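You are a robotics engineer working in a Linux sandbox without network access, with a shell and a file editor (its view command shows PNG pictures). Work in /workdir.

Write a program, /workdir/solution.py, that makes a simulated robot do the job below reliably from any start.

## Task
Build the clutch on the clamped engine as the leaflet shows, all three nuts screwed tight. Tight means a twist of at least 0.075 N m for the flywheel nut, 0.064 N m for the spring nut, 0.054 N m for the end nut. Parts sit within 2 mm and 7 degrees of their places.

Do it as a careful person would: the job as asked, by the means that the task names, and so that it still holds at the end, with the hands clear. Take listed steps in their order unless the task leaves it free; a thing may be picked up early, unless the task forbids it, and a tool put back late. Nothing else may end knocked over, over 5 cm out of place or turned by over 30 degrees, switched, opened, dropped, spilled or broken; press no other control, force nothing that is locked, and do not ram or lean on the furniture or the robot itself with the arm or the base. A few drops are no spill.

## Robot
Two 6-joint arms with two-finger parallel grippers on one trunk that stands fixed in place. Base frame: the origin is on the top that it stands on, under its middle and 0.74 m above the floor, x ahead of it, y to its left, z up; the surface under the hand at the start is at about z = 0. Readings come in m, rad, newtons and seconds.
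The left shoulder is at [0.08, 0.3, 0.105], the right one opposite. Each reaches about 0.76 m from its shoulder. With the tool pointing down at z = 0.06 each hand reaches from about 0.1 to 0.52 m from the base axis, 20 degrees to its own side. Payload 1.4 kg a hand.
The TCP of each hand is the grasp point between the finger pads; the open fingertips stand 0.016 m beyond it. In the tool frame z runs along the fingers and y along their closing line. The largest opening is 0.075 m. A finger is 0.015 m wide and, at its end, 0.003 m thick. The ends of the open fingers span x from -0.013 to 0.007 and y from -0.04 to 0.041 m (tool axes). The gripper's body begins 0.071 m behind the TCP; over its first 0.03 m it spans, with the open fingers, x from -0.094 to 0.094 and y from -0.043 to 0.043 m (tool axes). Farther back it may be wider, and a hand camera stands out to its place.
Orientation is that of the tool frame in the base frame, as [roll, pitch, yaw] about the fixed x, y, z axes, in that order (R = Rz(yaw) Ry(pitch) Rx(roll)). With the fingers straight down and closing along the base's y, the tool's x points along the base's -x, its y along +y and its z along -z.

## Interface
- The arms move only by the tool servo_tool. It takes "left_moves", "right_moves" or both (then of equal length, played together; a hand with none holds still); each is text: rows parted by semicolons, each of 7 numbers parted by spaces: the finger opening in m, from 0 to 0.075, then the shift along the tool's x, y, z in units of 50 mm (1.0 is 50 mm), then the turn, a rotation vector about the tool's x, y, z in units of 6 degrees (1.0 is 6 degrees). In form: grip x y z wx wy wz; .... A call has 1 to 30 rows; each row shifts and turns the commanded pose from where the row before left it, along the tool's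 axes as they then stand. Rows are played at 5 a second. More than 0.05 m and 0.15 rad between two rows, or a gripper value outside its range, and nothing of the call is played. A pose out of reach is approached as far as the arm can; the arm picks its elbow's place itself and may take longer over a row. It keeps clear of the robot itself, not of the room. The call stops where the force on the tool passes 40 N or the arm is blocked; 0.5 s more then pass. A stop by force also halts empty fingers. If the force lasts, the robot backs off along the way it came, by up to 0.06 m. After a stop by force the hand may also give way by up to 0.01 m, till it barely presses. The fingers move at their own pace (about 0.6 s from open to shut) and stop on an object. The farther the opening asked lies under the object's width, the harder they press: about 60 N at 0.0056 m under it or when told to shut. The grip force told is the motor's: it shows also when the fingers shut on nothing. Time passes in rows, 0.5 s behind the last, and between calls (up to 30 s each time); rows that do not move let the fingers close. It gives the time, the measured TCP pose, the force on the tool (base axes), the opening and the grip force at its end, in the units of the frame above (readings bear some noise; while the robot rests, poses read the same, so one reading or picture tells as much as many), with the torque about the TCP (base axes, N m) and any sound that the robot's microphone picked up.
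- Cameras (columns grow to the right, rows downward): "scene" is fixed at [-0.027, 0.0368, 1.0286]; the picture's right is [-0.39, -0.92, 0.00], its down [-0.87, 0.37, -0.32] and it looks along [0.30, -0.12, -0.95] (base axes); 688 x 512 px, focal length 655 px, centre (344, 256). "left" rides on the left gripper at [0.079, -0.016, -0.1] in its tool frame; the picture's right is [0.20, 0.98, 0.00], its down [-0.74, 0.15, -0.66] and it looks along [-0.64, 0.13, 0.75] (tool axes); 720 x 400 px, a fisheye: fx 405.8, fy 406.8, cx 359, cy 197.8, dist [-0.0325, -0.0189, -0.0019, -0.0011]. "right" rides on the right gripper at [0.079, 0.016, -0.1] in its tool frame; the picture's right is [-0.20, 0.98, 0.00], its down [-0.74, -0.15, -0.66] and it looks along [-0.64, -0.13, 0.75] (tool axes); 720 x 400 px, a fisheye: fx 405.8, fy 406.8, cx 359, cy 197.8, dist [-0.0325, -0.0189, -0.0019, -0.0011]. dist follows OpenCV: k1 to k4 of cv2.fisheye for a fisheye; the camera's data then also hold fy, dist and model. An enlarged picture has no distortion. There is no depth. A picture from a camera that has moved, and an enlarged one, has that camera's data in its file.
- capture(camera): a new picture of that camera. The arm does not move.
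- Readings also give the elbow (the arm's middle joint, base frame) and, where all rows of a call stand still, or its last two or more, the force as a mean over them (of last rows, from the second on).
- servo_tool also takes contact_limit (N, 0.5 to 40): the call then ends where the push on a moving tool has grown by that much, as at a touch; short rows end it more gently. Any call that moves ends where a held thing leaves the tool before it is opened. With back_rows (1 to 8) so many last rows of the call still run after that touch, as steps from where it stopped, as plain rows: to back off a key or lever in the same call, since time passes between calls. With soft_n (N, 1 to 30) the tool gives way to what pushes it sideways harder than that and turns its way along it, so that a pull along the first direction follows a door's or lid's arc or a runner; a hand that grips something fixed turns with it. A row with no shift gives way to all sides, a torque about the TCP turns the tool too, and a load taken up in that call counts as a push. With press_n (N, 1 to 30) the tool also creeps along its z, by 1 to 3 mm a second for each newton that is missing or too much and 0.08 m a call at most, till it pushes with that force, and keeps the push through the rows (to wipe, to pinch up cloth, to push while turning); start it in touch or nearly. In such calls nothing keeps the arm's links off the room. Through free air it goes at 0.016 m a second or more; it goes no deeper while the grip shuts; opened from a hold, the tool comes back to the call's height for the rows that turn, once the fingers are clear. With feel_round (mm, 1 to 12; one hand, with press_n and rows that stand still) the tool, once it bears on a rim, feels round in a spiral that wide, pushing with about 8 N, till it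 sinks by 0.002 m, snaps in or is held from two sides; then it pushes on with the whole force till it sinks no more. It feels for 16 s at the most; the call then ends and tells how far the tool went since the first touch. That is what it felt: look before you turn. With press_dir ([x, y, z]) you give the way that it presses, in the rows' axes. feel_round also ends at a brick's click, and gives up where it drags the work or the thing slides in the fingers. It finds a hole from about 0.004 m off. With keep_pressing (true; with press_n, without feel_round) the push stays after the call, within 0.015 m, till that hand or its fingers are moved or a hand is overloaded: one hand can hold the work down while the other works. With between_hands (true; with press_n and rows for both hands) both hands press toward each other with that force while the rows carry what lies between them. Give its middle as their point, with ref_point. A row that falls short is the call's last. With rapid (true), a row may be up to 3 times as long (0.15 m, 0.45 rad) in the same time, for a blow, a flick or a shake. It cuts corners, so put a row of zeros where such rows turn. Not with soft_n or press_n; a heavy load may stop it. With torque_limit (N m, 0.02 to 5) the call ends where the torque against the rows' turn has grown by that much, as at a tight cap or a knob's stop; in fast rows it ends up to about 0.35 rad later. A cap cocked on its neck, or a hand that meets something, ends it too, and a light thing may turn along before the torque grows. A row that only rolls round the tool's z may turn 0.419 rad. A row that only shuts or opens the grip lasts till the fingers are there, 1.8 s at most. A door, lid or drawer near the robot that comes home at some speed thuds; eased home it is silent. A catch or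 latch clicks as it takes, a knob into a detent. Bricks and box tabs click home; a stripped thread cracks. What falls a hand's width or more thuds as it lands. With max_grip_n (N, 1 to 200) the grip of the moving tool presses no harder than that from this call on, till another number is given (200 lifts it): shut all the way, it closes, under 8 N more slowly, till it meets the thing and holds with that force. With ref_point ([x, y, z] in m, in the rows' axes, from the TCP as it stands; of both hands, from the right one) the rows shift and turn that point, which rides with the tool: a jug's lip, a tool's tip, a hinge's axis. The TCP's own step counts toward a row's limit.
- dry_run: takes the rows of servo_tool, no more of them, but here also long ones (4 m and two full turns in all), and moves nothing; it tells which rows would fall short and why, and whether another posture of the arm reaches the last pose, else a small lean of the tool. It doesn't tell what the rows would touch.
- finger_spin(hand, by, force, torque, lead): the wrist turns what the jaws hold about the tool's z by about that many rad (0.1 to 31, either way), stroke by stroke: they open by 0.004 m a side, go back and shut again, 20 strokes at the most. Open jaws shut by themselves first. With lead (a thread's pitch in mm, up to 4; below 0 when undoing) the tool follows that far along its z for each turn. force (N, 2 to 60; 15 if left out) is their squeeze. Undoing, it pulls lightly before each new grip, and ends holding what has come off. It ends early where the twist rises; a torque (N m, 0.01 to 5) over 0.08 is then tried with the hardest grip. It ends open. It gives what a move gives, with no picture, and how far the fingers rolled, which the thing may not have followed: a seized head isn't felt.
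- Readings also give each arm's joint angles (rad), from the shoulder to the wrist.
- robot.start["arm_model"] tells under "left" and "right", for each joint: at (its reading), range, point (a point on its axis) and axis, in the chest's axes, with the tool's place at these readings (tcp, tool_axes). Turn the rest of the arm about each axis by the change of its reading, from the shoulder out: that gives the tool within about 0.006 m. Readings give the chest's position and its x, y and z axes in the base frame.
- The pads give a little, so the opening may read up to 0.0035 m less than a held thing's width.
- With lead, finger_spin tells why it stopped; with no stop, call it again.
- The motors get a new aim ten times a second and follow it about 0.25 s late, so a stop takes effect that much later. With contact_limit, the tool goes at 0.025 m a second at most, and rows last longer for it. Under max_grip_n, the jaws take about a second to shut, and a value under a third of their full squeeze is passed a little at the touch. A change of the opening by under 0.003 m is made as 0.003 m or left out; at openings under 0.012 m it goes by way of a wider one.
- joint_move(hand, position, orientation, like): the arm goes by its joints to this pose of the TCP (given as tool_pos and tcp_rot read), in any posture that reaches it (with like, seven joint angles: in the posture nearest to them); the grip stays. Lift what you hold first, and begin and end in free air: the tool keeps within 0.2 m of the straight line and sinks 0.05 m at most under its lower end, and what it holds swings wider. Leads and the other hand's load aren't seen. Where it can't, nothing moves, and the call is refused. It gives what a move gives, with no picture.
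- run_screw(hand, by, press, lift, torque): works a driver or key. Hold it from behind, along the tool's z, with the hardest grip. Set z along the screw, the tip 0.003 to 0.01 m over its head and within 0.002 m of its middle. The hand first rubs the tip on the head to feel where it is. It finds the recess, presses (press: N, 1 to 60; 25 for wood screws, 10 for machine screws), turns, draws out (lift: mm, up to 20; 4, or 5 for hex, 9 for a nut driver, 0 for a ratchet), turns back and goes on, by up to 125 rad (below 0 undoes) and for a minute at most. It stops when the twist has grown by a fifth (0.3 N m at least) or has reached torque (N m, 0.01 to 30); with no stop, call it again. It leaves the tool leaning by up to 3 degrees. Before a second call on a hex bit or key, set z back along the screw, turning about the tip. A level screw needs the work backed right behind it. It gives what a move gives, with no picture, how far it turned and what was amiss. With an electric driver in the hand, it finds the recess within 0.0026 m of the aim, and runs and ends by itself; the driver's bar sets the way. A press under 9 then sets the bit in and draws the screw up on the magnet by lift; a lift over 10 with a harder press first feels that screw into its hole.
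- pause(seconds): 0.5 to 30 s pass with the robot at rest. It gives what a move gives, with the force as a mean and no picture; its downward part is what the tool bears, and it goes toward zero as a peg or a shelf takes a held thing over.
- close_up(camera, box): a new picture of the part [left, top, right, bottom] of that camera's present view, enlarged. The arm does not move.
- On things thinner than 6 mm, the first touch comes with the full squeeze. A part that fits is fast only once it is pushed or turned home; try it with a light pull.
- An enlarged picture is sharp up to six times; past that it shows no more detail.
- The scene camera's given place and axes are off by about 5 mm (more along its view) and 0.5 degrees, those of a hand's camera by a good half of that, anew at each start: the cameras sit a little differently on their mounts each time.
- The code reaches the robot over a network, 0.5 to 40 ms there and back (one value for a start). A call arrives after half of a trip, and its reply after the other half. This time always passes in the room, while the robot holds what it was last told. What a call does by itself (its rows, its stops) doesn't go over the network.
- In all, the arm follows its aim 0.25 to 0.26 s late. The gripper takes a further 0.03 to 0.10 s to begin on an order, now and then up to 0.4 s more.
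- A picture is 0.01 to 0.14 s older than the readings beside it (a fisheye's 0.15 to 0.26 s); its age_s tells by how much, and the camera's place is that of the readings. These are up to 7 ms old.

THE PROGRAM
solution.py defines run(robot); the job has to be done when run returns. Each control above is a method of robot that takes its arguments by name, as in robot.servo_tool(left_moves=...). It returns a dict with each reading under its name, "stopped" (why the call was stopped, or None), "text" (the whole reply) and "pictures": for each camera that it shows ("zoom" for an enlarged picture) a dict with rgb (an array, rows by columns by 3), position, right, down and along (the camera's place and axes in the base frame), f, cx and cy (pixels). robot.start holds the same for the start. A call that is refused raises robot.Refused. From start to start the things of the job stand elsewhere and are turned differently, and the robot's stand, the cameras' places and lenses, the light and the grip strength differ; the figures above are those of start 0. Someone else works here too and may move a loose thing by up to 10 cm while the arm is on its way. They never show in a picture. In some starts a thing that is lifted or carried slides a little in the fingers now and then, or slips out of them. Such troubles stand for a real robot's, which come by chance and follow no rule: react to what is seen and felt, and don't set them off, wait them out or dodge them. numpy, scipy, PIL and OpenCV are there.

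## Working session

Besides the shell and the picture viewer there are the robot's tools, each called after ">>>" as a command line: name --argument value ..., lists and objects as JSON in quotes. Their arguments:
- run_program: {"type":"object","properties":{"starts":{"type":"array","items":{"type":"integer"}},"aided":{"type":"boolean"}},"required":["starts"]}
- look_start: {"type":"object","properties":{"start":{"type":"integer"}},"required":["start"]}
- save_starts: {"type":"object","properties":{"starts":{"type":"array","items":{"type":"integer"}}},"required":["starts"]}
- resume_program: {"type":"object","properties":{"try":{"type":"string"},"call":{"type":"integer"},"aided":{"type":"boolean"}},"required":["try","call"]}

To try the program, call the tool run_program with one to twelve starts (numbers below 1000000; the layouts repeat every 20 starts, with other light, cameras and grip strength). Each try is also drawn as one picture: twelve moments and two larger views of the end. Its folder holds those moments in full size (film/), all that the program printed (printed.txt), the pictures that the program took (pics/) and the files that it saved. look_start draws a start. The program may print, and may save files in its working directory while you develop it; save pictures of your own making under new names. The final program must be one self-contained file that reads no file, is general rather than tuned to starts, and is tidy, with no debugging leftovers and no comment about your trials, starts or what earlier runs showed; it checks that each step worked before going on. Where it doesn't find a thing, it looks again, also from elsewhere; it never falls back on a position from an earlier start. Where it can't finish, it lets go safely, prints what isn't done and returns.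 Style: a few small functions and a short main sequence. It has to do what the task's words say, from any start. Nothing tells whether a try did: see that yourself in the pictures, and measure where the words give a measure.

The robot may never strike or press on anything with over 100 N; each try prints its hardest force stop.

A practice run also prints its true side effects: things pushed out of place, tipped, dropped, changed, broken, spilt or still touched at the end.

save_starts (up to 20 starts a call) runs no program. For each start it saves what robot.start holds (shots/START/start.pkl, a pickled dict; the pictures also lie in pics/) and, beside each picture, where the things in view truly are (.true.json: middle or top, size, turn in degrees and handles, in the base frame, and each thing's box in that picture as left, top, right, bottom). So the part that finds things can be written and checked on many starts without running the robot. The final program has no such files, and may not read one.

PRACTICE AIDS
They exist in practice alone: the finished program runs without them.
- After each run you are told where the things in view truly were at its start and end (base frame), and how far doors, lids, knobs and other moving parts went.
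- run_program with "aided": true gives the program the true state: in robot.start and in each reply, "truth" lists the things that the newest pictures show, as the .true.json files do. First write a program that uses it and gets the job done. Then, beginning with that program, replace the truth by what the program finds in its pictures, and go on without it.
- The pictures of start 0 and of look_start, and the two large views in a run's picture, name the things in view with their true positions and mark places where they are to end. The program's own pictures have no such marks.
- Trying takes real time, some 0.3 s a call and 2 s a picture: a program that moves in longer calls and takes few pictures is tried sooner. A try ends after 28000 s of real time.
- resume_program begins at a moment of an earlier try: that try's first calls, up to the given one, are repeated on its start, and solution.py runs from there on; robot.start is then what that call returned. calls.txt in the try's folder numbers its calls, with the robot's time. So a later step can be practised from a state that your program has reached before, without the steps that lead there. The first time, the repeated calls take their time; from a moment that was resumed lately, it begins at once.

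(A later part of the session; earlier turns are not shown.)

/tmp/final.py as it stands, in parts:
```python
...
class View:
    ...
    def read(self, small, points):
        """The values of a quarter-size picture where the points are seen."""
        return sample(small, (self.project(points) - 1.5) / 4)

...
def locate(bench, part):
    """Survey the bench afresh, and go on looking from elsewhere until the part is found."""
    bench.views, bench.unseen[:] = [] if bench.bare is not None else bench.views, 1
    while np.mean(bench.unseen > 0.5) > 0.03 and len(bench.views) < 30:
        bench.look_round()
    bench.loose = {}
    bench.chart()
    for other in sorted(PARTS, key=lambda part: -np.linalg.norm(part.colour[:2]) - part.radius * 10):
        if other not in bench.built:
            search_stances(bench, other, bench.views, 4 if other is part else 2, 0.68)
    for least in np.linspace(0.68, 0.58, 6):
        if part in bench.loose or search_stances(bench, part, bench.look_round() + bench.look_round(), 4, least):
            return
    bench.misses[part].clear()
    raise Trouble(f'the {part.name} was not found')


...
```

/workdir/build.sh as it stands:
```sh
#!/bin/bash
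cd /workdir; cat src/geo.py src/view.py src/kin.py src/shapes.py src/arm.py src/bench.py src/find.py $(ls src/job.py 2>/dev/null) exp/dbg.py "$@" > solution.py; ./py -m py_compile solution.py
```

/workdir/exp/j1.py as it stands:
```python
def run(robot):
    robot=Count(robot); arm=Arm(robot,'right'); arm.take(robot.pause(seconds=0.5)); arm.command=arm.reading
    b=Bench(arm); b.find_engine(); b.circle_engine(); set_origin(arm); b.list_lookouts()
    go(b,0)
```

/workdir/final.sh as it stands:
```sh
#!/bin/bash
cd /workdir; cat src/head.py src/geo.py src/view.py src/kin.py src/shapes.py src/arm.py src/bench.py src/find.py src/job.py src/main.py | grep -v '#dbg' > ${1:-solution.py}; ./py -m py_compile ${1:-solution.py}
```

```bash
cd /workdir; cat src/view.py src/kin.py
```

```text
# ---------------------------------------------------------------- pictures and edge fitting

class View:
    """A picture with its lens; `pose` places the camera in the room."""

    def __init__(self, picture):
        self.rgb = picture['rgb']
        axes = np.array([picture['right'], picture['down'], picture['along']], float)
        self.pose = pose(picture['position'], orthonormal(axes.T))
        self.focal = np.array([picture['f'], picture.get('fy', picture['f'])])
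        self.centre = np.array([picture['cx'], picture['cy']])
        self.dist = picture['dist'] if picture.get('model') == 'fisheye' else None
        self.size = np.array(self.rgb.shape[1::-1])
        self.covers, self.ground = [], None

    def _bend(self, angle):
        return 1 + np.polyval(np.r_[self.dist[::-1], 0], angle ** 2)

    def pixels(self, X):
        """Pixels of points given in the camera's frame."""
        if self.dist is None:
            return X[..., :2] / np.maximum(X[..., 2:], 1e-3) * self.focal + self.centre
        angle = np.minimum(np.arctan2(np.linalg.norm(X[..., :2], axis=-1, keepdims=True), X[..., 2:]), 1.4)
        return unit(X[..., :2]) * angle * self._bend(angle) * self.focal + self.centre

    def project(self, points):
        return self.pixels(apply(inverse(self.pose), points))

    def rays(self, pixels):
        m = (np.asarray(pixels, float) - self.centre) / self.focal
        if self.dist is None:
            local = unit(np.concatenate([m, np.ones_like(m[..., :1])], -1))
        else:
            bent = angle = np.linalg.norm(m, axis=-1, keepdims=True)
            for _ in range(6):
                angle = bent / self._bend(angle)
            local = np.concatenate([unit(m) * np.sin(angle), np.cos(angle)], -1)
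        return local @ self.pose[:3, :3].T

    def at_height(self, pixels, z):
        rays = self.rays(pixels)
        return self.pose[:3, 3] + rays * (z - self.pose[2, 3]) / np.minimum(rays[..., 2:], -1e-3)

    def shows(self, pixels, margin=2):
        return np.all((pixels >= margin) & (pixels < self.size - 1 - margin), -1)

    def sees(self, points, covers=()):
        """Which points are in the picture and not behind a cover; covers are (shape, pose) pairs."""
        seen = self.shows(self.project(points))
        for cover, T in [*self.covers, *covers]:
            seen[seen] = ~cover.hides(apply(inverse(T), points[seen]), apply(inverse(T), self.pose[:3, 3]))
        return seen

    def scale(self, point):
        """Pixels to the metre at a point."""
        return self.focal[0] / np.linalg.norm(point - self.pose[:3, 3])

    @lru_cache(maxsize=6)
    def tones(self):
        """Log colours, in which an edge is as strong in shadow as in light."""
        return np.log(cv2.GaussianBlur(self.rgb.astype(np.float32), (0, 0), 0.8) + 25)

    @cached_property
    def colours(self):
        """At a quarter of the size: the log ratios of red and of blue to green, and the lightness against the median."""
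        small = cv2.resize(self.rgb, None, fx=0.25, fy=0.25, interpolation=cv2.INTER_AREA)
        red, green, blue = np.moveaxis(np.log(small.astype(np.float32) + 25), -1, 0)
        light = (red + green + blue) / 3
        return np.dstack([red - green, blue - green, light - np.median(light)])

    def read(self, small, points):
        """The values of a quarter-size picture where the points are seen."""
        return sample(small, (self.project(points) - 1.5) / 4)

    def directions(self, corner, size, stride, tint):
        """For each of twelve directions, how clearly a shrunk piece of the picture shows an edge that faces that way."""
        move = np.float32(np.c_[np.eye(2), -corner])
        piece = cv2.warpAffine(self.tones(), move, tuple(size * stride), flags=cv2.INTER_NEAREST, borderValue=[np.nan] * 3)
        small = cv2.transform(cv2.GaussianBlur(cv2.resize(piece, tuple(size), interpolation=cv2.INTER_AREA), (5, 5), 0.7), tint.T)
        gx, gy = (np.nan_to_num(cv2.Sobel(small, cv2.CV_32F, *d) / 4) for d in ((1, 0), (0, 1)))
        xx, xy, yy = (gx * gx).sum(2), (gx * gy).sum(2), (gy * gy).sum(2)
        a = (np.arange(12, dtype=np.float32) * np.pi / 12)[:, None, None]
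        across = xx * np.cos(a) ** 2 + xy * np.sin(2 * a) + yy * np.sin(a) ** 2
        return np.maximum(across - 3 * (xx + yy - across), 0) / (xx + yy + 0.012)


def sample(image, pixels):
    flat = np.asarray(pixels, np.float32).reshape(-1, 2)
    grid = np.resize(flat, (len(flat) // 256 + 1, 256, 2))
    values = cv2.remap(image, grid, None, cv2.INTER_LINEAR, borderMode=cv2.BORDER_REPLICATE)
    return values.reshape((-1,) + image.shape[2:])[:len(flat)].reshape(np.shape(pixels)[:-1] + image.shape[2:])


class Shape:
    """The edges and the solid body of a rigid thing, built from sizes in millimetres."""

    def __init__(self, spacing=1.0):
        self.spacing = spacing
        self.lines, self.walls, self.wires, self.solids = [], [], [], []
        self.tint, self.roughness = np.eye(3), 0.06

    def _count(self, length):
        return max(3, int(length / self.spacing))

    def line(self, a, b, frame=np.eye(4)):
        a, b = np.array(a, float), np.array(b, float)
        n = self._count(np.linalg.norm(b - a))
        points = a + (np.arange(n)[:, None] + 0.5) / n * (b - a)
        self.lines.append((apply(frame, points * MM), np.tile(frame[:3, :3] @ unit(b - a), (n, 1))))

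    def rim(self, radius, z, frame=np.eye(4)):
        n = max(12, self._count(2 * np.pi * radius))
        a = (np.arange(n) + 0.5) * 2 * np.pi / n
        points = np.c_[radius * np.cos(a), radius * np.sin(a), np.full(n, z)]
        tangents = np.c_[-np.sin(a), np.cos(a), np.zeros(n)]
        self.lines.append((apply(frame, points * MM), tangents @ frame[:3, :3].T))

    def polygon(self, corners, z, frame=np.eye(4), trim=0.0):
        for a, b in zip(corners, np.roll(corners, -1, 0)):
            cut = unit(np.subtract(b, a)) * trim
            self.line([*(a + cut), z], [*(b - cut), z], frame)

    def wall(self, r0, z0, r1, z1, frame=np.eye(4)):
        """The outline of a cylinder or cone, which depends on the eye."""
        n = self._count(abs(z1 - z0))
        s = (np.arange(n) + 0.5) / n
        self.walls.append((frame, (r0 + s * (r1 - r0)) * MM, (z0 + s * (z1 - z0)) * MM, (r1 - r0) / (z1 - z0)))

    def hoop(self, radius, z, wire):
        """A ring of round wire; of a shape with hoops, only the outline against the background counts."""
        self.rim(radius, z)
        self.wires.append((*self.lines.pop(), wire * MM))

    def round_solid(self, r0, z0, r1, z1, bore=0.0, frame=np.eye(4)):
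        def inside(points):
            x, y, z = np.moveaxis(apply(inverse(frame), points), -1, 0) / MM
            r = np.hypot(x, y)
            return (z > z0 + 0.1) & (z < z1 - 0.1) & (r < r0 + (r1 - r0) * (z - z0) / (z1 - z0) - 0.1) & (r >= bore)
        self.solids.append(inside)

    def box_solid(self, low, high):
        low, high = (np.array(low) + 0.1) * MM, (np.array(high) - 0.1) * MM
        self.solids.append(lambda points: np.all((points > low) & (points < high), -1))

    def drum(self, r0, z0, r1, z1, bore=0.0, frame=np.eye(4), rims=(True, True)):
        for shown, radius, z in zip(rims, (r0, r1), (z0, z1)):
            if shown:
                self.rim(radius, z, frame)
        self.wall(r0, z0, r1, z1, frame)
        self.round_solid(r0, z0, r1, z1, bore, frame)

    def middle(self):
        return self.edges(EX)[0].mean(0)

    def edges(self, eye):
        """Edge points and their directions for an eye, all in the thing's own frame."""
        found = list(self.lines)
        for frame, r, z, slope in self.walls:
            e = apply(inverse(frame), eye)
            spread = np.arccos(np.clip((r[0] + slope * (e[2] - z[0])) / max(np.hypot(*e[:2]), 1e-6), -1, 1))
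            for a in np.arctan2(e[1], e[0]) + np.array([-spread, spread]):
                along = frame[:3, :3] @ unit([slope * np.cos(a), slope * np.sin(a), 1])
                found.append((apply(frame, np.c_[r * np.cos(a), r * np.sin(a), z]), np.tile(along, (len(r), 1))))
        for points, tangents, wire in self.wires:
            found += [(points + side * wire * unit(np.cross(tangents, eye - points)), tangents) for side in (-1, 1)]
        return np.concatenate([f[0] for f in found]), np.concatenate([f[1] for f in found])

    def hides(self, points, eye):
        steps = np.r_[0.4, 0.8, np.arange(1.5, 20, 1.2), np.arange(20, 110, 3.0)] * MM
        steps = np.r_[steps, -steps] if self.wires else steps
        along = points[:, None] + unit(eye - points)[:, None] * steps[:, None]
        hidden = np.zeros(len(points), bool)
        for inside in self.solids:
            hidden |= inside(along).any(1)
        return hidden


def visible_edges(view, shape, T, covers=(), most=1000):
    """The edges of a shape at pose T that the view shows, and their share of those that face it."""
    eye = apply(inverse(T), view.pose[:3, 3])
    points, tangents = shape.edges(eye)
    keep = np.linspace(0, len(points) - 1, min(most, len(points))).astype(int)
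    facing = keep[~shape.hides(points[keep], eye)]
    keep = facing[view.sees(apply(T, points[facing]), covers)]
    return points[keep], tangents[keep], len(keep) / max(len(facing), 1)


def edge_normals(view, T, points, tangents):
    pixels = view.project(apply(T, points))
    along = unit(view.project(apply(T, points + tangents * 1e-5)) - pixels)
    return pixels, along[:, ::-1] * [1, -1]


def edge_peaks(view, pixels, normals, reach, tint=np.eye(3), most=3):
    """Offsets along the normals, and strengths, of the strongest colour steps within reach."""
    offsets = np.arange(-reach - 2, reach + 3)
    line = pixels[:, None] + normals[:, None] * offsets[:, None]
    aside = (normals[:, ::-1] * [-1, 1])[:, None]
    profile = sum(sample(view.tones(), line + aside * s) for s in (-2, -1, 0, 1, 2)) @ tint / 5
    step = np.linalg.norm(profile[:, 2:] - profile[:, :-2], axis=-1)
    before, here, after = step[:, :-2], step[:, 1:-1], step[:, 2:]
    peak = np.where((here > before) & (here >= after), here, 0)
    exact = offsets[2:-2] + (before - after) / np.minimum(2 * (before - 2 * here + after), -1e-6)
    best = np.argsort(-peak, 1)[:, :most]
    strength = np.take_along_axis(peak, best, 1)
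    return np.where(strength > 0, np.take_along_axis(exact, best, 1), 0), np.clip((strength - 0.04) / 0.25, 0, 1)


def best_shifts(view, shape, guesses, reach, covers=(), grain=None):
    """For each guess: a score, and the picture shift up to `reach` metres that lays its edges best on the picture's."""
    scale = view.scale(guesses[0][:3, 3])
    stride = max(1, round((grain or max(reach / 14, 0.2 * MM)) * scale))
    edges = [visible_edges(view, shape, T, covers, most=130) for T in guesses]
    seen = np.concatenate([view.project(apply(T, points)) for T, (points, _, _) in zip(guesses, edges)])
    r, found = min(int(reach * scale / stride) + 1, 40), [(0.0, np.zeros(2))] * len(guesses)
    if len(seen):
        corner = seen.min(0).astype(int) - (r + 4) * stride
        maps = view.directions(corner, (seen.max(0) - corner).astype(int) // stride + r + 6, stride, shape.tint)
    for i, (T, (points, tangents, share)) in enumerate(zip(guesses, edges)):
        if len(points) >= 12:
            pixels, normals = edge_normals(view, T, points, tangents)
            kinds = np.round(np.arctan2(normals[:, 1], normals[:, 0]) / np.pi * len(maps)).astype(int) % len(maps)
            cells = np.round((pixels - corner + 0.5) / stride - 0.5).astype(int) - r
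            score = sum(maps[k, y:y + 2 * r + 1, x:x + 2 * r + 1] for k, (x, y) in zip(kinds, cells)) / len(points)
            shift = np.array(np.unravel_index(score.argmax(), score.shape))[::-1] - r
            found[i] = score.max() * min(1, share / 0.7), shift * stride
    return found


def fit_pose(view, shape, guess, doubt, search=0.0, covers=(), pivot=np.eye(4)):
    """Refine the pose of a shape on its edges in a picture, after a search as far as `search` round the guess.

    `doubt` holds the standard errors of the guess, as shifts and turns of the pivot frame.
    Returns the pose and the share of the visible edges that the picture confirms.
    """
    def placed(s):
        return guess @ pivot @ twist(s * doubt) @ inverse(pivot)

    def slopes(points):
        pixels = view.project(apply(placed(state), points))
        return np.stack([(view.project(apply(placed(state + 1e-3 * d), points)) - pixels) / 1e-3 for d in np.eye(6)], -1)

    state = np.zeros(6)
    if search:
        J = slopes(shape.middle()[None])[0]
        state = J.T @ np.linalg.solve(J @ J.T + np.eye(2), best_shifts(view, shape, [guess], search, covers)[0][1])
    scale = view.scale(guess[:3, 3])
    fine = max(0.7, shape.roughness * MM * scale)
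    first = min(max(0.7 * MM, search / 8) * scale + 3, 14)
    for width in (max(int(w), round(4 * fine)) for w in (first, first / 1.5, first / 2.5, 0)):
        points, tangents, share = visible_edges(view, shape, placed(state), covers, most=600)
        if len(points) < 12:
            return guess, 0.0
        pixels, normals = edge_normals(view, placed(state), points, tangents)
        offsets, strength = edge_peaks(view, pixels, normals, width, shape.tint)
        J = np.einsum('ni,nij->nj', normals, slopes(points))
        change = np.zeros(6)
        for sigma in np.geomspace(width / 1.7, max(fine, width / 5), 8):
            weight = strength * np.exp(-0.5 * ((offsets - (J @ change)[:, None]) / sigma) ** 2)
            weight /= (weight.sum(1, keepdims=True) + 0.15) * (2 * sigma) ** 2
            change = np.linalg.solve((J.T * weight.sum(1)) @ J + np.eye(6), J.T @ (weight * offsets).sum(1) - state)
        state = state + change
    close = np.abs(offsets - (J @ change)[:, None]) < 1.85 * fine
    return placed(state), np.minimum((strength * close).max(1) * 3, 1).mean() * min(1, share / 0.3)


# ---------------------------------------------------------------- the arm's geometry

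JOINTS = [0, 1, 3, 4, 5, 6]
DOWN = np.diag([-1.0, 1.0, -1.0])
FINGERTIP = 16 * MM
FINGER_BACK = ([-70, -46, -40, -34, 9, 16], [-94, -94, -65, -55, -13, -6])
FINGER_THICKNESS = ([-70, -55, -13, 16], [23, 23, 7, 3])


class Chain:
    """The six joints of one arm."""

    def __init__(self, model, chest):
        self.rest = np.array(model['at'])[JOINTS]
        self.limits = np.array(model['range'])[JOINTS]
        self.points = np.array(model['point'])[JOINTS] + chest
        self.axes = unit(np.array(model['axis'])[JOINTS])
        self.tool = pose(np.add(model['tcp'], chest), orthonormal(np.array(model['tool_axes']).T))
        self.cross = np.array([np.cross(np.eye(3), axis) for axis in self.axes])

    def links(self, q):
        """How each link has moved from the rest posture."""
        angle = (np.asarray(q) - self.rest)[..., None, None]
        R = np.eye(3) + np.sin(angle) * self.cross + (1 - np.cos(angle)) * (self.cross @ self.cross)
        T = np.zeros(R.shape[:-2] + (4, 4))
        T[..., :3, :3] = R
        T[..., :3, 3] = self.points - (R @ self.points[..., None])[..., 0]
        T[..., 3, 3] = 1
        for i in range(1, 6):
            T[..., i, :, :] = T[..., i - 1, :, :] @ T[..., i, :, :]
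        return T

    def forward(self, q):
        return self.links(q)[..., 5, :, :] @ self.tool

    def joints(self, q):
        """Places and directions of the joint axes, and the tool's pose."""
        L = self.links(q)
        places = (L[..., :3, :3] @ self.points[..., None])[..., 0] + L[..., :3, 3]
        return places, (L[..., :3, :3] @ self.axes[..., None])[..., 0], L[..., 5, :, :] @ self.tool

    def solve(self, T, seed=None):
        """Joint angles for a tool pose, which may lie outside the limits; None if out of reach."""
        if seed is None:
            out = T[:3, 3] - 0.15 * T[:3, 2] - self.points[0]
            base, side = np.arctan2(out[1], out[0]), self.axes[0, 2]
            roll = side * wrap(base - np.arctan2(-T[1, 0] + T[0, 1] * -1, T[1, 1] - T[0, 0]))
            seed = np.r_[side * base, self.rest[1:5], np.clip(roll, -2.5, 2.5)]
        q = np.array(seed, float)
        for _ in range(30):
            places, axes, at = self.joints(q)
            error = np.r_[T[:3, 3] - at[:3, 3], 0.2 * cv2.Rodrigues(T[:3, :3] @ at[:3, :3].T)[0][:, 0]]
            if np.linalg.norm(error) < 1e-5:
                return q
            J = np.r_[cross(axes, at[:3, 3] - places).T, 0.2 * axes.T]
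            step = np.linalg.solve(J.T @ J + 1e-5 * np.eye(6), J.T @ error)
            q += step * min(1, 0.5 / np.abs(step).max())
        return None

    def slack(self, q):
        """How far a posture is from the nearest joint limit or from a stretched elbow."""
        if q is None:
            return -1.0
        return min((q - self.limits[:, 0]).min(), (self.limits[:, 1] - q).min(), q[2] - 0.35)

    def loads(self, q):
        """Gravity's torque on each joint, from rough link masses."""
        places, axes, T = self.joints(q)
        centres = [(places[1] + places[2]) / 2, (places[2] + places[3]) / 2, places[4], apply(T, [-0.044, 0, -0.1])]
        torque = np.zeros(6)
        for centre, mass, link in zip(centres, (1.5, 1.0, 0.7, 1.0), (1, 2, 3, 5)):
            torque[:link + 1] += (cross(centre - places, -9.81 * mass * EZ) * axes).sum(1)[:link + 1]
        return torque

    def balls(self, q, hand):
        """Centres and radii of balls that cover the arm and the given balls of its hand."""
        places, axes, T = self.joints(np.atleast_2d(q))
        elbow, wrist = places[:, 2], places[:, 3]
        arm = [elbow, elbow + 0.035 * unit(elbow - wrist), (elbow + wrist) / 2, wrist, places[:, 4] - 0.025 * axes[:, 4] * self.axes[0, 2]]
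        centres = np.einsum('nij,kj->nki', T[:, :3, :3], hand[:, :3]) + T[:, None, :3, 3]
        return np.concatenate([np.stack(arm, 1), centres], 1), np.r_[0.06, 0.055, 0.04, 0.04, 0.045, hand[:, 3]]


@lru_cache(maxsize=32)
def hand_balls(opening):
    """Rows of x, y, z and radius, in the tool's frame, that cover the fingers, gripper and camera."""
    balls = [(86, 17, -109, 19), (50, 10, -114, 10), (15, 5, -119, 10), (-44, 0, -105, 32), (-44, 0, -140, 32),
             (-44, 0, -175, 32), (-83, 0, -100, 18)]
    balls += [(x, y, -74, 14) for x in (-82, -56, -30, -4) for y in (-32, -11, 11, 32)]
    for z in (14.5, 11, 7, 2, -4, -11, -19, -28, -38, -50, -62):
        back, radius = np.interp(z, *FINGER_BACK), np.interp(z, *FINGER_THICKNESS) / 2
        for x in np.linspace(back + radius, 7 - radius, int((7 - back) / (2 * radius + 1.5)) + 1):
            balls += [(x, side * (opening / MM / 2 + radius), z, radius) for side in (-1, 1)]
    return np.array(balls) * MM


def block(T, low, high):
    """An obstacle: the box from low to high, in millimetres, in frame T."""
    low, high = np.array(low) * MM, np.array(high) * MM
    return 'block', inverse(T @ pose((low + high) / 2)), (high - low) / 2


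def column(T, radius, z0, z1):
    """An obstacle: a cylinder about the z axis of frame T, in millimetres."""
    return 'column', inverse(T @ pose(EZ * (z0 + z1) / 2 * MM)), np.array([radius, (z1 - z0) / 2]) * MM


def clearance(obstacles, centres, radii):
    """The smallest gap between the balls (last axis but one of centres) and the obstacles."""
    gap = np.full(centres.shape[:-1], np.inf)
    for kind, into, half in obstacles:
        local = np.abs(apply(into, centres))
        if kind == 'column':
            local = np.stack([np.hypot(local[..., 0], local[..., 1]), local[..., 2]], -1)
        beyond = local - half
        gap = np.minimum(gap, np.linalg.norm(np.maximum(beyond, 0), axis=-1) + np.minimum(beyond.max(-1), 0))
    return (gap - radii).min(-1)


def leaning_hand(position, yaw, lean=0.0):
    """A hand pose with the camera looking along yaw and the fingers leaning that way from straight down."""
    return pose(position, turn(EZ * yaw) @ turn(-EY * lean) @ DOWN)
```

```bash
cd /workdir; cat > /tmp/e.py <<'EOF'
import sys; sys.path.insert(0,'/workdir'); from ed import *
sub('src/kin.py',"np.arctan2(-T[1, 0] + T[0, 1] * -1, T[1, 1] - T[0, 0])","np.arctan2(-T[1, 0] - T[0, 1], T[1, 1] - T[0, 0])")
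sub('src/find.py',"""    bench.views, bench.unseen[:] = [] if bench.bare is not None else bench.views, 1
""","""    if bench.bare is not None:
        bench.views = []
    bench.unseen[:] = 1
""")
EOF
./py /tmp/e.py; ./final.sh /tmp/final.py; ./py - <<'EOF'
import ast,re,collections
src=open('/tmp/final.py').read(); t=ast.parse(src)
names=collections.Counter(re.findall(r'[A-Za-z_]\w*',src))
for n in ast.walk(t):
    if isinstance(n,(ast.FunctionDef,ast.ClassDef)) and names[n.name]<2: print('unused def',n.name)
    if isinstance(n,ast.Name) and isinstance(n.ctx,ast.Store) and names[n.id]<2: print('unused name',n.id,n.lineno)
    if isinstance(n,ast.Attribute) and isinstance(n.ctx,ast.Store) and names[n.attr]<2: print('unused attr',n.attr,n.lineno)
for f in ast.walk(t):
    if isinstance(f,ast.FunctionDef):
        st={n.id for n in ast.walk(f) if isinstance(n,ast.Name) and isinstance(n.ctx,ast.Store)}|{a.arg for a in f.args.args}
        ld={n.id for n in ast.walk(f) if isinstance(n,ast.Name) and isinstance(n.ctx,ast.Load)}
        if st-ld-{'_','self'}: print(f.name,st-ld-{'_','self'})
L=[len(l) for l in src.split('\n')]
print(len(L),[sum(x>k for x in L) for k in (100,110,120,130,140)],max(L))
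print(sorted([(f.end_lineno-f.lineno+1,f.name) for f in ast.walk(t) if isinstance(f,ast.FunctionDef)])[-12:])
EOF
./build.sh exp/j1.py
```

```text
unused def run
1936 [211, 129, 58, 13, 0] 139
[(18, 'chart'), (19, 'best_shifts'), (19, 'list_lookouts'), (19, 'press_down'), (20, 'best_lay'), (20, 'spot_engine'), (21, 'put_on_shaft'), (22, 'look_in_hand'), (26, 'engine_shape'), (26, 'search'), (35, 'fit_pose'), (45, 'route')]
```

>>> run_program --starts '[122,144,165,187,208,229,251]' --aided true

```text
start 122: the program ran to its end; ended at 1522 s after 770 calls; force stops 0; side effects: none; picture: runs/045_start122/film.png
truly, at the start (base frame, m): brass collet middle [0.172, -0.039, 0.021], turned -38.0 degrees; blue flywheel middle [0.356, -0.201, 0.013], turned 156.0 degrees; pressure plate middle [0.196, -0.086, 0.019], turned 37.0 degrees; yellow clutch shoe middle [0.331, -0.347, 0.02], turned 60.0 degrees; clutch spring middle [0.286, -0.227, 0.005], turned 69.0 degrees; two-speed clutch bell middle [0.303, 0.13, 0.021], turned -145.0 degrees; large pinion middle [0.422, -0.305, 0.021], turned 160.0 degrees; small pinion middle [0.285, -0.041, 0.021], turned -173.0 degrees; flywheel nut middle [0.367, -0.086, 0.015], turned 80.0 degrees; spring nut middle [0.376, -0.326, 0.021], turned -65.0 degrees; end nut middle [0.217, -0.017, 0.022], turned -63.0 degrees; short coil spring middle [0.379, 0.238, 0.032], turned 120.0 degrees; thin spring collar middle [0.379, 0.288, 0.013], turned -90.0 degrees; long coil spring middle [0.427, 0.238, 0.034], turned -20.0 degrees; thick spring collar middle [0.427, 0.288, 0.016], turned -90.0 degrees; spring cup middle [0.379, 0.338, 0.015], turned -90.0 degrees
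truly, at the end (base frame, m): blue flywheel middle [0.335, -0.13, 0.094], turned 136.0 degrees; two-speed clutch bell middle [0.335, -0.13, 0.117], turned -178.0 degrees; large pinion middle [0.336, -0.13, 0.127], turned -178.0 degrees; small pinion middle [0.335, -0.13, 0.134], turned -178.0 degrees; end nut middle [0.335, -0.13, 0.144], turned -91.0 degrees; short coil spring middle [0.379, 0.238, 0.032], turned 120.0 degrees; long coil spring middle [0.427, 0.238, 0.034], turned -20.0 degrees; thin spring collar middle [0.379, 0.288, 0.013], turned -90.0 degrees; thick spring collar middle [0.427, 0.288, 0.016], turned -90.0 degrees; spring cup middle [0.379, 0.338, 0.015], turned -90.0 degrees; spring cup middle [0.427, 0.338, 0.015], turned -90.0 degrees; spring board middle [0.355, 0.288, 0.011], turned -90.0 degrees; short coil spring middle [0.331, 0.238, 0.032], turned 50.0 degrees; thin spring collar middle [0.331, 0.288, 0.013], turned -90.0 degrees; spring cup middle [0.331, 0.338, 0.015], turned -90.0 degrees; long coil spring middle [0.283, 0.238, 0.034], turned -90.0 degrees

start 144: the program ran to its end; ended at 1588 s after 824 calls; force stops 0; side effects: none; picture: runs/045_start144/film.png
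truly, at the start (base frame, m): brass collet middle [0.298, 0.079, 0.021], turned -49.0 degrees; blue flywheel middle [0.283, -0.412, 0.008], turned -111.0 degrees; pressure plate middle [0.312, 0.029, 0.019], turned 26.0 degrees; yellow clutch shoe middle [0.192, -0.249, 0.02], turned 17.0 degrees; clutch spring middle [0.431, -0.072, 0.005], turned -37.0 degrees; two-speed clutch bell middle [0.145, 0.039, 0.021], turned -153.0 degrees; large pinion middle [0.287, -0.279, 0.021], turned 117.0 degrees; small pinion middle [0.408, 0.056, 0.021], turned 176.0 degrees; flywheel nut middle [0.439, -0.35, 0.007], turned -109.0 degrees; spring nut middle [0.239, -0.264, 0.021], turned -108.0 degrees; end nut middle [0.346, 0.092, 0.022], turned -74.0 degrees; short coil spring middle [0.379, 0.238, 0.032], turned 120.0 degrees; thin spring collar middle [0.379, 0.288, 0.013], turned -90.0 degrees; long coil spring middle [0.427, 0.238, 0.034], turned -20.0 degrees; thick spring collar middle [0.427, 0.288, 0.016], turned -90.0 degrees; spring cup middle [0.379, 0.338, 0.015], turned -90.0 degrees
truly, at the end (base frame, m): brass collet middle [0.335, -0.13, 0.088], turned -74.0 degrees; blue flywheel middle [0.335, -0.131, 0.094], turned -42.0 degrees; pressure plate middle [0.335, -0.13, 0.095], turned -43.0 degrees; clutch spring middle [0.336, -0.13, 0.107], turned -21.0 degrees; two-speed clutch bell middle [0.335, -0.13, 0.117], turned 167.0 degrees; large pinion middle [0.335, -0.13, 0.127], turned 167.0 degrees; small pinion middle [0.335, -0.13, 0.134], turned 167.0 degrees; end nut middle [0.335, -0.13, 0.144], turned -90.0 degrees; short coil spring middle [0.379, 0.238, 0.032], turned 120.0 degrees; thin spring collar middle [0.379, 0.288, 0.013], turned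 -90.0 degrees; long coil spring middle [0.427, 0.238, 0.034], turned -20.0 degrees; thick spring collar middle [0.427, 0.288, 0.016], turned -90.0 degrees; spring cup middle [0.379, 0.338, 0.015], turned -90.0 degrees; spring cup middle [0.427, 0.338, 0.015], turned -90.0 degrees; spring board middle [0.355, 0.288, 0.011], turned -90.0 degrees; short coil spring middle [0.331, 0.238, 0.032], turned 50.0 degrees

start 165: the program ran to its end; ended at 1831 s after 967 calls; force stops 0; side effects: none; picture: runs/045_start165/film.png
truly, at the start (base frame, m): brass collet middle [0.202, 0.141, 0.021], turned -67.0 degrees; blue flywheel middle [0.239, -0.338, 0.008], turned 26.0 degrees; pressure plate middle [0.2, 0.089, 0.019], turned 8.0 degrees; yellow clutch shoe middle [0.219, -0.224, 0.02], turned 43.0 degrees; clutch spring middle [0.289, 0.165, 0.014], turned 3.0 degrees; two-speed clutch bell middle [0.141, -0.055, 0.021], turned 146.0 degrees; large pinion middle [0.318, -0.211, 0.021], turned 143.0 degrees; small pinion middle [0.3, 0.085, 0.021], turned 158.0 degrees; flywheel nut middle [0.221, -0.039, 0.007], turned -4.0 degrees; spring nut middle [0.268, -0.217, 0.021], turned -82.0 degrees; end nut middle [0.252, 0.139, 0.022], turned -92.0 degrees; long coil spring middle [0.377, 0.288, 0.034], turned -20.0 degrees; short coil spring middle [0.329, 0.288, 0.032], turned 120.0 degrees; thick spring collar middle [0.377, 0.338, 0.016], turned -90.0 degrees; thin spring collar middle [0.329, 0.338, 0.013], turned -90.0 degrees; spring cup middle [0.377, 0.388, 0.015], turned -90.0 degrees
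truly, at the end (base frame, m): blue flywheel middle [0.285, -0.08, 0.094], turned 120.0 degrees; clutch spring middle [0.285, -0.08, 0.107], turned -27.0 degrees; two-speed clutch bell middle [0.285, -0.08, 0.117], turned 120.0 degrees; large pinion middle [0.286, -0.08, 0.127], turned 180.0 degrees; small pinion middle [0.285, -0.08, 0.134], turned 120.0 degrees; end nut middle [0.285, -0.08, 0.144], turned -102.0 degrees; long coil spring middle [0.377, 0.288, 0.034], turned -20.0 degrees; short coil spring middle [0.329, 0.288, 0.032], turned 120.0 degrees; thick spring collar middle [0.377, 0.338, 0.016], turned -90.0 degrees; thin spring collar middle [0.329, 0.338, 0.013], turned -90.0 degrees; spring cup middle [0.377, 0.388, 0.015], turned -90.0 degrees; short coil spring middle [0.281, 0.288, 0.032], turned 50.0 degrees; spring board middle [0.305, 0.338, 0.011], turned -90.0 degrees; spring cup middle [0.329, 0.388, 0.015], turned -90.0 degrees; thin spring collar middle [0.281, 0.338, 0.013], turned -90.0 degrees; spring cup middle [0.281, 0.388, 0.015], turned -90.0 degrees
Trying again: the fingers do not get round the blue flywheel.
Trying again: the flywheel nut is not where it was.

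start 187: the program ran to its end; ended at 695 s after 1208 calls; force stops 0; side effects: cl nut is still touched; picture: runs/045_start187/film.png
truly, at the start (base frame, m): brass collet middle [0.16, 0.067, 0.021], turned -61.0 degrees; blue flywheel middle [0.416, -0.092, 0.008], turned 131.0 degrees; pressure plate middle [0.164, 0.015, 0.019], turned 14.0 degrees; yellow clutch shoe middle [0.267, -0.272, 0.02], turned 27.0 degrees; clutch spring middle [0.428, 0.158, 0.005], turned 138.0 degrees; two-speed clutch bell middle [0.152, -0.109, 0.021], turned -124.0 degrees; large pinion middle [0.366, -0.285, 0.021], turned 127.0 degrees; small pinion middle [0.264, 0.023, 0.021], turned 164.0 degrees; flywheel nut middle [0.159, -0.25, 0.007], turned -132.0 degrees; spring nut middle [0.316, -0.279, 0.021], turned -98.0 degrees; end nut middle [0.21, 0.071, 0.022], turned -86.0 degrees; long coil spring middle [0.377, 0.288, 0.034], turned -20.0 degrees; short coil spring middle [0.329, 0.288, 0.032], turned 120.0 degrees; thick spring collar middle [0.377, 0.338, 0.016], turned -90.0 degrees; thin spring collar middle [0.329, 0.338, 0.013], turned -90.0 degrees; spring cup middle [0.377, 0.388, 0.015], turned -90.0 degrees
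truly, at the end (base frame, m): brass collet middle [0.285, -0.08, 0.088], turned -93.0 degrees; blue flywheel middle [0.285, -0.081, 0.094], turned 151.0 degrees; pressure plate middle [0.164, 0.015, 0.019], turned 14.0 degrees; yellow clutch shoe middle [0.267, -0.272, 0.02], turned 27.0 degrees; clutch spring middle [0.428, 0.158, 0.005], turned 138.0 degrees; two-speed clutch bell middle [0.152, -0.109, 0.021], turned -124.0 degrees; large pinion middle [0.366, -0.285, 0.021], turned 127.0 degrees; small pinion middle [0.264, 0.023, 0.021], turned 164.0 degrees; flywheel nut middle [0.106, -0.207, 0.031], turned -31.0 degrees; spring nut middle [0.316, -0.279, 0.021], turned -98.0 degrees; end nut middle [0.21, 0.071, 0.022], turned -86.0 degrees; long coil spring middle [0.377, 0.288, 0.034], turned -20.0 degrees; short coil spring middle [0.329, 0.288, 0.032], turned 120.0 degrees; thick spring collar middle [0.377, 0.338, 0.016], turned -90.0 degrees; thin spring collar middle [0.329, 0.338, 0.013], turned -90.0 degrees; spring cup middle [0.377, 0.388, 0.015], turned -90.0 degrees
Trying again: the arm was stopped on its way.
Trying again: the arm was stopped on its way.
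Trying again: the arm was stopped on its way.
Trying again: the arm was stopped on its way.
Trying again: the arm was stopped on its way.
Trying again: the arm was stopped on its way.
Trying again: the arm was stopped on its way.
Trying again: the arm was stopped on its way.
Trying again: the arm was stopped on its way.
Trying again: the arm was stopped on its way.
Trying again: the arm was stopped on its way.
Trying again: the arm was stopped on its way.
Trying again: the arm was stopped on its way.
Trying again: the arm was stopped on its way.
Trying again: the arm was stopped on its way.
Trying again: the arm was stopped on its way.
Trying again: the arm was stopped on its way.
Trying again: the arm was stopped on its way.
Trying again: the arm was stopped on its way.
raceback (most recent call last):
  File "solution.py", line 1990, in go
    install(b,part); save_state(b,f'{i+1:02d}')
    ~~~~~~~^^^^^^^^
  File "solution.py", line 1920, in install
    raise Trouble(f'the {part.name} could not be fitted')
<run_path>.Trouble: the flywheel nut could not be fitted

start 208: the program ran to its end; ended at 1953 s after 1025 calls; force stops 0; side effects: none; picture: runs/045_start208/film.png
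truly, at the start (base frame, m): brass collet middle [0.322, 0.139, 0.021], turned -50.0 degrees; blue flywheel middle [0.413, -0.002, 0.008], turned 58.0 degrees; pressure plate middle [0.335, 0.089, 0.019], turned 25.0 degrees; yellow clutch shoe middle [0.207, -0.265, 0.02], turned 49.0 degrees; clutch spring middle [0.449, -0.064, 0.005], turned -55.0 degrees; two-speed clutch bell middle [0.335, -0.006, 0.025], turned 51.0 degrees; large pinion middle [0.304, -0.24, 0.021], turned 149.0 degrees; small pinion middle [0.432, 0.114, 0.021], turned 175.0 degrees; flywheel nut middle [0.291, -0.173, 0.007], turned -161.0 degrees; spring nut middle [0.255, -0.252, 0.021], turned -76.0 degrees; end nut middle [0.37, 0.152, 0.022], turned -75.0 degrees; short coil spring middle [0.379, 0.288, 0.032], turned 120.0 degrees; long coil spring middle [0.427, 0.288, 0.034], turned -20.0 degrees; short coil spring middle [0.331, 0.288, 0.032], turned 50.0 degrees; thin spring collar middle [0.379, 0.338, 0.013], turned -90.0 degrees; thick spring collar middle [0.427, 0.338, 0.016], turned -90.0 degrees
truly, at the end (base frame, m): brass collet middle [0.335, -0.08, 0.088], turned -67.0 degrees; blue flywheel middle [0.335, -0.08, 0.094], turned 67.0 degrees; pressure plate middle [0.335, -0.08, 0.095], turned 66.0 degrees; clutch spring middle [0.334, -0.08, 0.107], turned -63.0 degrees; two-speed clutch bell middle [0.335, -0.08, 0.117], turned 38.0 degrees; large pinion middle [0.335, -0.079, 0.127], turned 158.0 degrees; small pinion middle [0.335, -0.079, 0.134], turned 158.0 degrees; end nut middle [0.335, -0.08, 0.144], turned -90.0 degrees; short coil spring middle [0.379, 0.288, 0.032], turned 120.0 degrees; long coil spring middle [0.427, 0.288, 0.034], turned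 -20.0 degrees; short coil spring middle [0.331, 0.288, 0.032], turned 50.0 degrees; thin spring collar middle [0.379, 0.338, 0.013], turned -90.0 degrees; thick spring collar middle [0.427, 0.338, 0.016], turned -90.0 degrees; spring board middle [0.355, 0.338, 0.011], turned -90.0 degrees; thin spring collar middle [0.331, 0.338, 0.013], turned -90.0 degrees; spring cup middle [0.379, 0.388, 0.015], turned -90.0 degrees
Trying again: the flywheel nut is not where it was.
Trying again: the flywheel nut is not where it was.

start 229: the program ran to its end; ended at 1794 s after 911 calls; force stops 0; side effects: none; picture: runs/045_start229/film.png
truly, at the start (base frame, m): brass collet middle [0.355, -0.058, 0.021], turned -80.0 degrees; blue flywheel middle [0.249, -0.248, 0.008], turned 54.0 degrees; pressure plate middle [0.341, -0.108, 0.019], turned -5.0 degrees; yellow clutch shoe middle [0.281, -0.384, 0.02], turned 33.0 degrees; clutch spring middle [0.438, -0.312, 0.005], turned -148.0 degrees; two-speed clutch bell middle [0.259, -0.135, 0.021], turned -118.0 degrees; large pinion middle [0.381, -0.388, 0.021], turned 133.0 degrees; small pinion middle [0.438, -0.134, 0.021], turned 145.0 degrees; flywheel nut middle [0.363, -0.204, 0.015], turned -152.0 degrees; spring nut middle [0.331, -0.386, 0.021], turned -92.0 degrees; end nut middle [0.403, -0.071, 0.022], turned -105.0 degrees; spring cup middle [0.379, 0.238, 0.015], turned -90.0 degrees; spring cup middle [0.427, 0.238, 0.015], turned -90.0 degrees; spring cup middle [0.331, 0.238, 0.015], turned -90.0 degrees; thick spring collar middle [0.427, 0.188, 0.016], turned -90.0 degrees; thin spring collar middle [0.379, 0.188, 0.013], turned -90.0 degrees
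truly, at the end (base frame, m): blue flywheel middle [0.335, -0.23, 0.094], turned 30.0 degrees; two-speed clutch bell middle [0.335, -0.23, 0.117], turned -150.0 degrees; large pinion middle [0.335, -0.23, 0.127], turned 150.0 degrees; small pinion middle [0.336, -0.23, 0.134], turned 150.0 degrees; end nut middle [0.335, -0.23, 0.144], turned -116.0 degrees; spring cup middle [0.379, 0.238, 0.015], turned -90.0 degrees; spring cup middle [0.427, 0.238, 0.015], turned -90.0 degrees; spring cup middle [0.331, 0.238, 0.015], turned -90.0 degrees; thick spring collar middle [0.427, 0.188, 0.016], turned -90.0 degrees; thin spring collar middle [0.379, 0.188, 0.013], turned -90.0 degrees; spring board middle [0.355, 0.188, 0.011], turned -90.0 degrees; spring cup middle [0.283, 0.238, 0.015], turned -90.0 degrees; thin spring collar middle [0.331, 0.188, 0.013], turned -90.0 degrees; long coil spring middle [0.427, 0.138, 0.034], turned -20.0 degrees; short coil spring middle [0.379, 0.138, 0.032], turned 120.0 degrees; thick spring collar middle [0.283, 0.188, 0.016], turned -90.0 degrees
Trying again: the blue flywheel is not where it was.
Trying again: there is no way to grip the flywheel nut.

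start 251: the program ran to its end; ended at 1718 s after 922 calls; force stops 0; side effects: none; picture: runs/045_start251/film.png
truly, at the start (base frame, m): brass collet middle [0.275, 0.102, 0.021], turned -48.0 degrees; blue flywheel middle [0.232, -0.407, 0.008], turned 102.0 degrees; pressure plate middle [0.29, 0.052, 0.019], turned 27.0 degrees; yellow clutch shoe middle [0.206, -0.277, 0.02], turned 9.0 degrees; clutch spring middle [0.467, -0.042, 0.005], turned -141.0 degrees; two-speed clutch bell middle [0.411, -0.24, 0.021], turned 53.0 degrees; large pinion middle [0.296, -0.321, 0.021], turned 109.0 degrees; small pinion middle [0.386, 0.082, 0.021], turned 177.0 degrees; flywheel nut middle [0.487, -0.242, 0.007], turned -21.0 degrees; spring nut middle [0.251, -0.299, 0.021], turned -116.0 degrees; end nut middle [0.323, 0.117, 0.022], turned -73.0 degrees; short coil spring middle [0.379, 0.238, 0.032], turned 120.0 degrees; long coil spring middle [0.427, 0.238, 0.034], turned -20.0 degrees; thin spring collar middle [0.379, 0.288, 0.013], turned -90.0 degrees; thick spring collar middle [0.427, 0.288, 0.016], turned -90.0 degrees; spring cup middle [0.379, 0.338, 0.015], turned -90.0 degrees
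truly, at the end (base frame, m): brass collet middle [0.335, -0.13, 0.088], turned -74.0 degrees; blue flywheel middle [0.335, -0.13, 0.094], turned -128.0 degrees; pressure plate middle [0.336, -0.13, 0.095], turned 51.0 degrees; clutch spring middle [0.335, -0.13, 0.107], turned -139.0 degrees; two-speed clutch bell middle [0.335, -0.13, 0.117], turned 78.0 degrees; large pinion middle [0.335, -0.13, 0.127], turned 138.0 degrees; small pinion middle [0.335, -0.13, 0.134], turned 138.0 degrees; end nut middle [0.335, -0.13, 0.144], turned -96.0 degrees; short coil spring middle [0.379, 0.238, 0.032], turned 120.0 degrees; long coil spring middle [0.427, 0.238, 0.034], turned -20.0 degrees; thin spring collar middle [0.379, 0.288, 0.013], turned -90.0 degrees; thick spring collar middle [0.427, 0.288, 0.016], turned -90.0 degrees; spring cup middle [0.379, 0.338, 0.015], turned -90.0 degrees; spring cup middle [0.427, 0.338, 0.015], turned -90.0 degrees; spring board middle [0.355, 0.288, 0.011], turned -90.0 degrees; short coil spring middle [0.331, 0.238, 0.032], turned 50.0 degrees
Trying again: the flywheel nut is not where it was.
```

```bash
cd /workdir; grep -n 'TROUBLE' runs/045_start187/log.txt | head -3; awk '/STATE 02/{f=1} f' runs/045_start187/log.txt | cut -c1-420 | grep -v '   search' | head -50
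```

```text
86:[182 268] TROUBLE the arm was stopped on its way <z20 y-31 t59>
91:[239 291] TROUBLE the arm was stopped on its way <z20 y-31 t59>
96:[296 314] TROUBLE the arm was stopped on its way <z20 y-31 t59>
[130 212] STATE 02 call 130 real 200 cpu 33
[142 216] flywheel nut grip 10.34 lean 52 open 0.02 [0.   0.   0.03]
[146 231]   inspect 0.91 0.73 [-0.52  3.34  0.05  1.56 -1.3  -1.17] <err 0.5 -1.9 0.5 yaw 2 z-2 t94>
[150 235]   inspect 0.9 0.75 [-0.5   0.04  0.43  0.55  0.37  0.74] <err 0.1 -1.8 0.9 yaw -0 z-2 t94>
[155 243]   at [-1.53 -1.33 -1.29 -0.04 -0.33 -0.41] [-2.9  3.6 10.5]
[159 247]   held 0.94 [ 0.44  2.15 -0.67  1.96 -3.28 -2.63] y 0.24 0.012 <err 0.3 -1.6 1.3 yaw -0 z9 t90>
[179 247] lay [-230.    -42.      9.82] tilt 10
[180 266]   STOP None right hand out of reach, approached as far as the arm can: row 14 (row 14: the arm would meet the robot's body; short by 0.004 m and 0.035 rad) | right joints allow a turn about the tool's z of: [0.0, -0.349]
[181 267]   STOP None right hand out of reach, approached as far as the arm can: row 1 (row 1: the arm would meet the robot's body; short by 0.006 m and 0.052 rad) | right joints allow a turn about the tool's z of: [0.0, -0.349]
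[182 268]   STOP None right hand out of reach, approached as far as the arm can: row 1 (row 1: the arm would meet the robot's body; short by 0.006 m and 0.052 rad) | right joints allow a turn about the tool's z of: [0.0, -0.349]
[182 268] TROUBLE the arm was stopped on its way <z20 y-31 t59>
[236 268] lay [-230.    -42.      9.82] tilt 10
[237 290]   STOP None right hand out of reach, approached as far as the arm can: row 1 (row 1: the arm would meet the robot's body; short by 0.006 m and 0.052 rad) | right joints allow a turn about the tool's z of: [0.0, -0.349]
[238 291]   STOP None right hand out of reach, approached as far as the arm can: row 1 (row 1: the arm would meet the robot's body; short by 0.006 m and 0.052 rad) | right joints allow a turn about the tool's z of: [0.0, -0.349]
[239 291]   STOP None right hand out of reach, approached as far as the arm can: row 1 (row 1: the arm would meet the robot's body; short by 0.006 m and 0.052 rad) | right joints allow a turn about the tool's z of: [0.0, -0.349]
[239 291] TROUBLE the arm was stopped on its way <z20 y-31 t59>
[293 291] lay [-230.    -42.      9.82] tilt 10
[294 312]   STOP None right hand out of reach, approached as far as the arm can: row 1 (row 1: the arm would meet the robot's body; short by 0.006 m and 0.052 rad) | right joints allow a turn about the tool's z of: [0.0, -0.349]
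[295 313]   STOP None right hand out of reach, approached as far as the arm can: row 1 (row 1: the arm would meet the robot's body; short by 0.006 m and 0.052 rad) | right joints allow a turn about the tool's z of: [0.0, -0.349]
[296 314]   STOP None right hand out of reach, approached as far as the arm can: row 1 (row 1: the arm would meet the robot's body; short by 0.006 m and 0.052 rad) | right joints allow a turn about the tool's z of: [0.0, -0.349]
[296 314] TROUBLE the arm was stopped on its way <z20 y-31 t59>
[350 314] lay [-230.    -42.      9.82] tilt 10
[351 336]   STOP None right hand out of reach, approached as far as the arm can: row 1 (row 1: the arm would meet the robot's body; short by 0.005 m and 0.052 rad) | right joints allow a turn about the tool's z of: [0.0, -0.349]
[352 337]   STOP None right hand out of reach, approached as far as the arm can: row 1 (row 1: the arm would meet the robot's body; short by 0.006 m and 0.052 rad) | right joints allow a turn about the tool's z of: [0.0, -0.349]
[353 337]   STOP None right hand out of reach, approached as far as the arm can: row 1 (row 1: the arm would meet the robot's body; short by 0.005 m and 0.052 rad) | right joints allow a turn about the tool's z of: [0.0, -0.349]
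[353 337] TROUBLE the arm was stopped on its way <z20 y-31 t59>
[407 337] lay [-230.    -42.      9.82] tilt 10
[408 361]   STOP None right hand out of reach, approached as far as the arm can: row 1 (row 1: the arm would meet the robot's body; short by 0.005 m and 0.052 rad) | right joints allow a turn about the tool's z of: [0.0, -0.349]
[409 362]   STOP None right hand out of reach, approached as far as the arm can: row 1 (row 1: the arm would meet the robot's body; short by 0.006 m and 0.052 rad) | right joints allow a turn about the tool's z of: [0.0, -0.349]
[410 362]   STOP None right hand out of reach, approached as far as the arm can: row 1 (row 1: the arm would meet the robot's body; short by 0.006 m and 0.052 rad) | right joints allow a turn about the tool's z of: [0.0, -0.349]
[410 362] TROUBLE the arm was stopped on its way <z20 y-31 t59>
[464 362] lay [-230.    -42.      9.82] tilt 10
[465 385]   STOP None right hand out of reach, approached as far as the arm can: row 1 (row 1: the arm would meet the robot's body; short by 0.006 m and 0.052 rad) | right joints allow a turn about the tool's z of: [0.0, -0.349]
[466 386]   STOP None right hand out of reach, approached as far as the arm can: row 1 (row 1: the arm would meet the robot's body; short by 0.006 m and 0.052 rad) | right joints allow a turn about the tool's z of: [0.0, -0.349]
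[467 387]   STOP None right hand out of reach, approached as far as the arm can: row 1 (row 1: the arm would meet the robot's body; short by 0.006 m and 0.052 rad) | right joints allow a turn about the tool's z of: [0.0, -0.349]
[467 387] TROUBLE the arm was stopped on its way <z20 y-31 t59>
[521 387] lay [-230.    -42.      9.82] tilt 10
[522 411]   STOP None right hand out of reach, approached as far as the arm can: row 1 (row 1: the arm would meet the robot's body; short by 0.005 m and 0.052 rad) | right joints allow a turn about the tool's z of: [0.0, -0.349]
[523 412]   STOP None right hand out of reach, approached as far as the arm can: row 1 (row 1: the arm would meet the robot's body; short by 0.006 m and 0.052 rad) | right joints allow a turn about the tool's z of: [0.0, -0.349]
[524 413]   STOP None right hand out of reach, approached as far as the arm can: row 1 (row 1: the arm would meet the robot's body; short by 0.006 m and 0.052 rad) | right joints allow a turn about the tool's z of: [0.0, -0.349]
[524 413] TROUBLE the arm was stopped on its way <z20 y-31 t59>
[578 413] lay [-230.    -42.      9.82] tilt 10
[579 436]   STOP None right hand out of reach, approached as far as the arm can: row 1 (row 1: the arm would meet the robot's body; short by 0.006 m and 0.052 rad) | right joints allow a turn about the tool's z of: [0.0, -0.349]
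[580 436]   STOP None right hand out of reach, approached as far as the arm can: row 1 (row 1: the arm would meet the robot's body; short by 0.006 m and 0.052 rad) | right joints allow a turn about the tool's z of: [0.0, -0.349]
[581 437]   STOP None right hand out of reach, approached as far as the arm can: row 1 (row 1: the arm would meet the robot's body; short by 0.006 m and 0.052 rad) | right joints allow a turn about the tool's z of: [0.0, -0.349]
[581 437] TROUBLE the arm was stopped on its way <z20 y-31 t59>
[635 437] lay [-230.    -42.      9.82] tilt 10
[636 461]   STOP None right hand out of reach, approached as far as the arm can: row 1 (row 1: the arm would meet the robot's body; short by 0.006 m and 0.052 rad) | right joints allow a turn about the tool's z of: [0.0, -0.349]
[637 462]   STOP None right hand out of reach, approached as far as the arm can: row 1 (row 1: the arm would meet the robot's body; short by 0.006 m and 0.052 rad) | right joints allow a turn about the tool's z of: [0.0, -0.349]
[638 462]   STOP None right hand out of reach, approached as far as the arm can: row 1 (row 1: the arm would meet the robot's body; short by 0.006 m and 0.052 rad) | right joints allow a turn about the tool's z of: [0.0, -0.349]
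```

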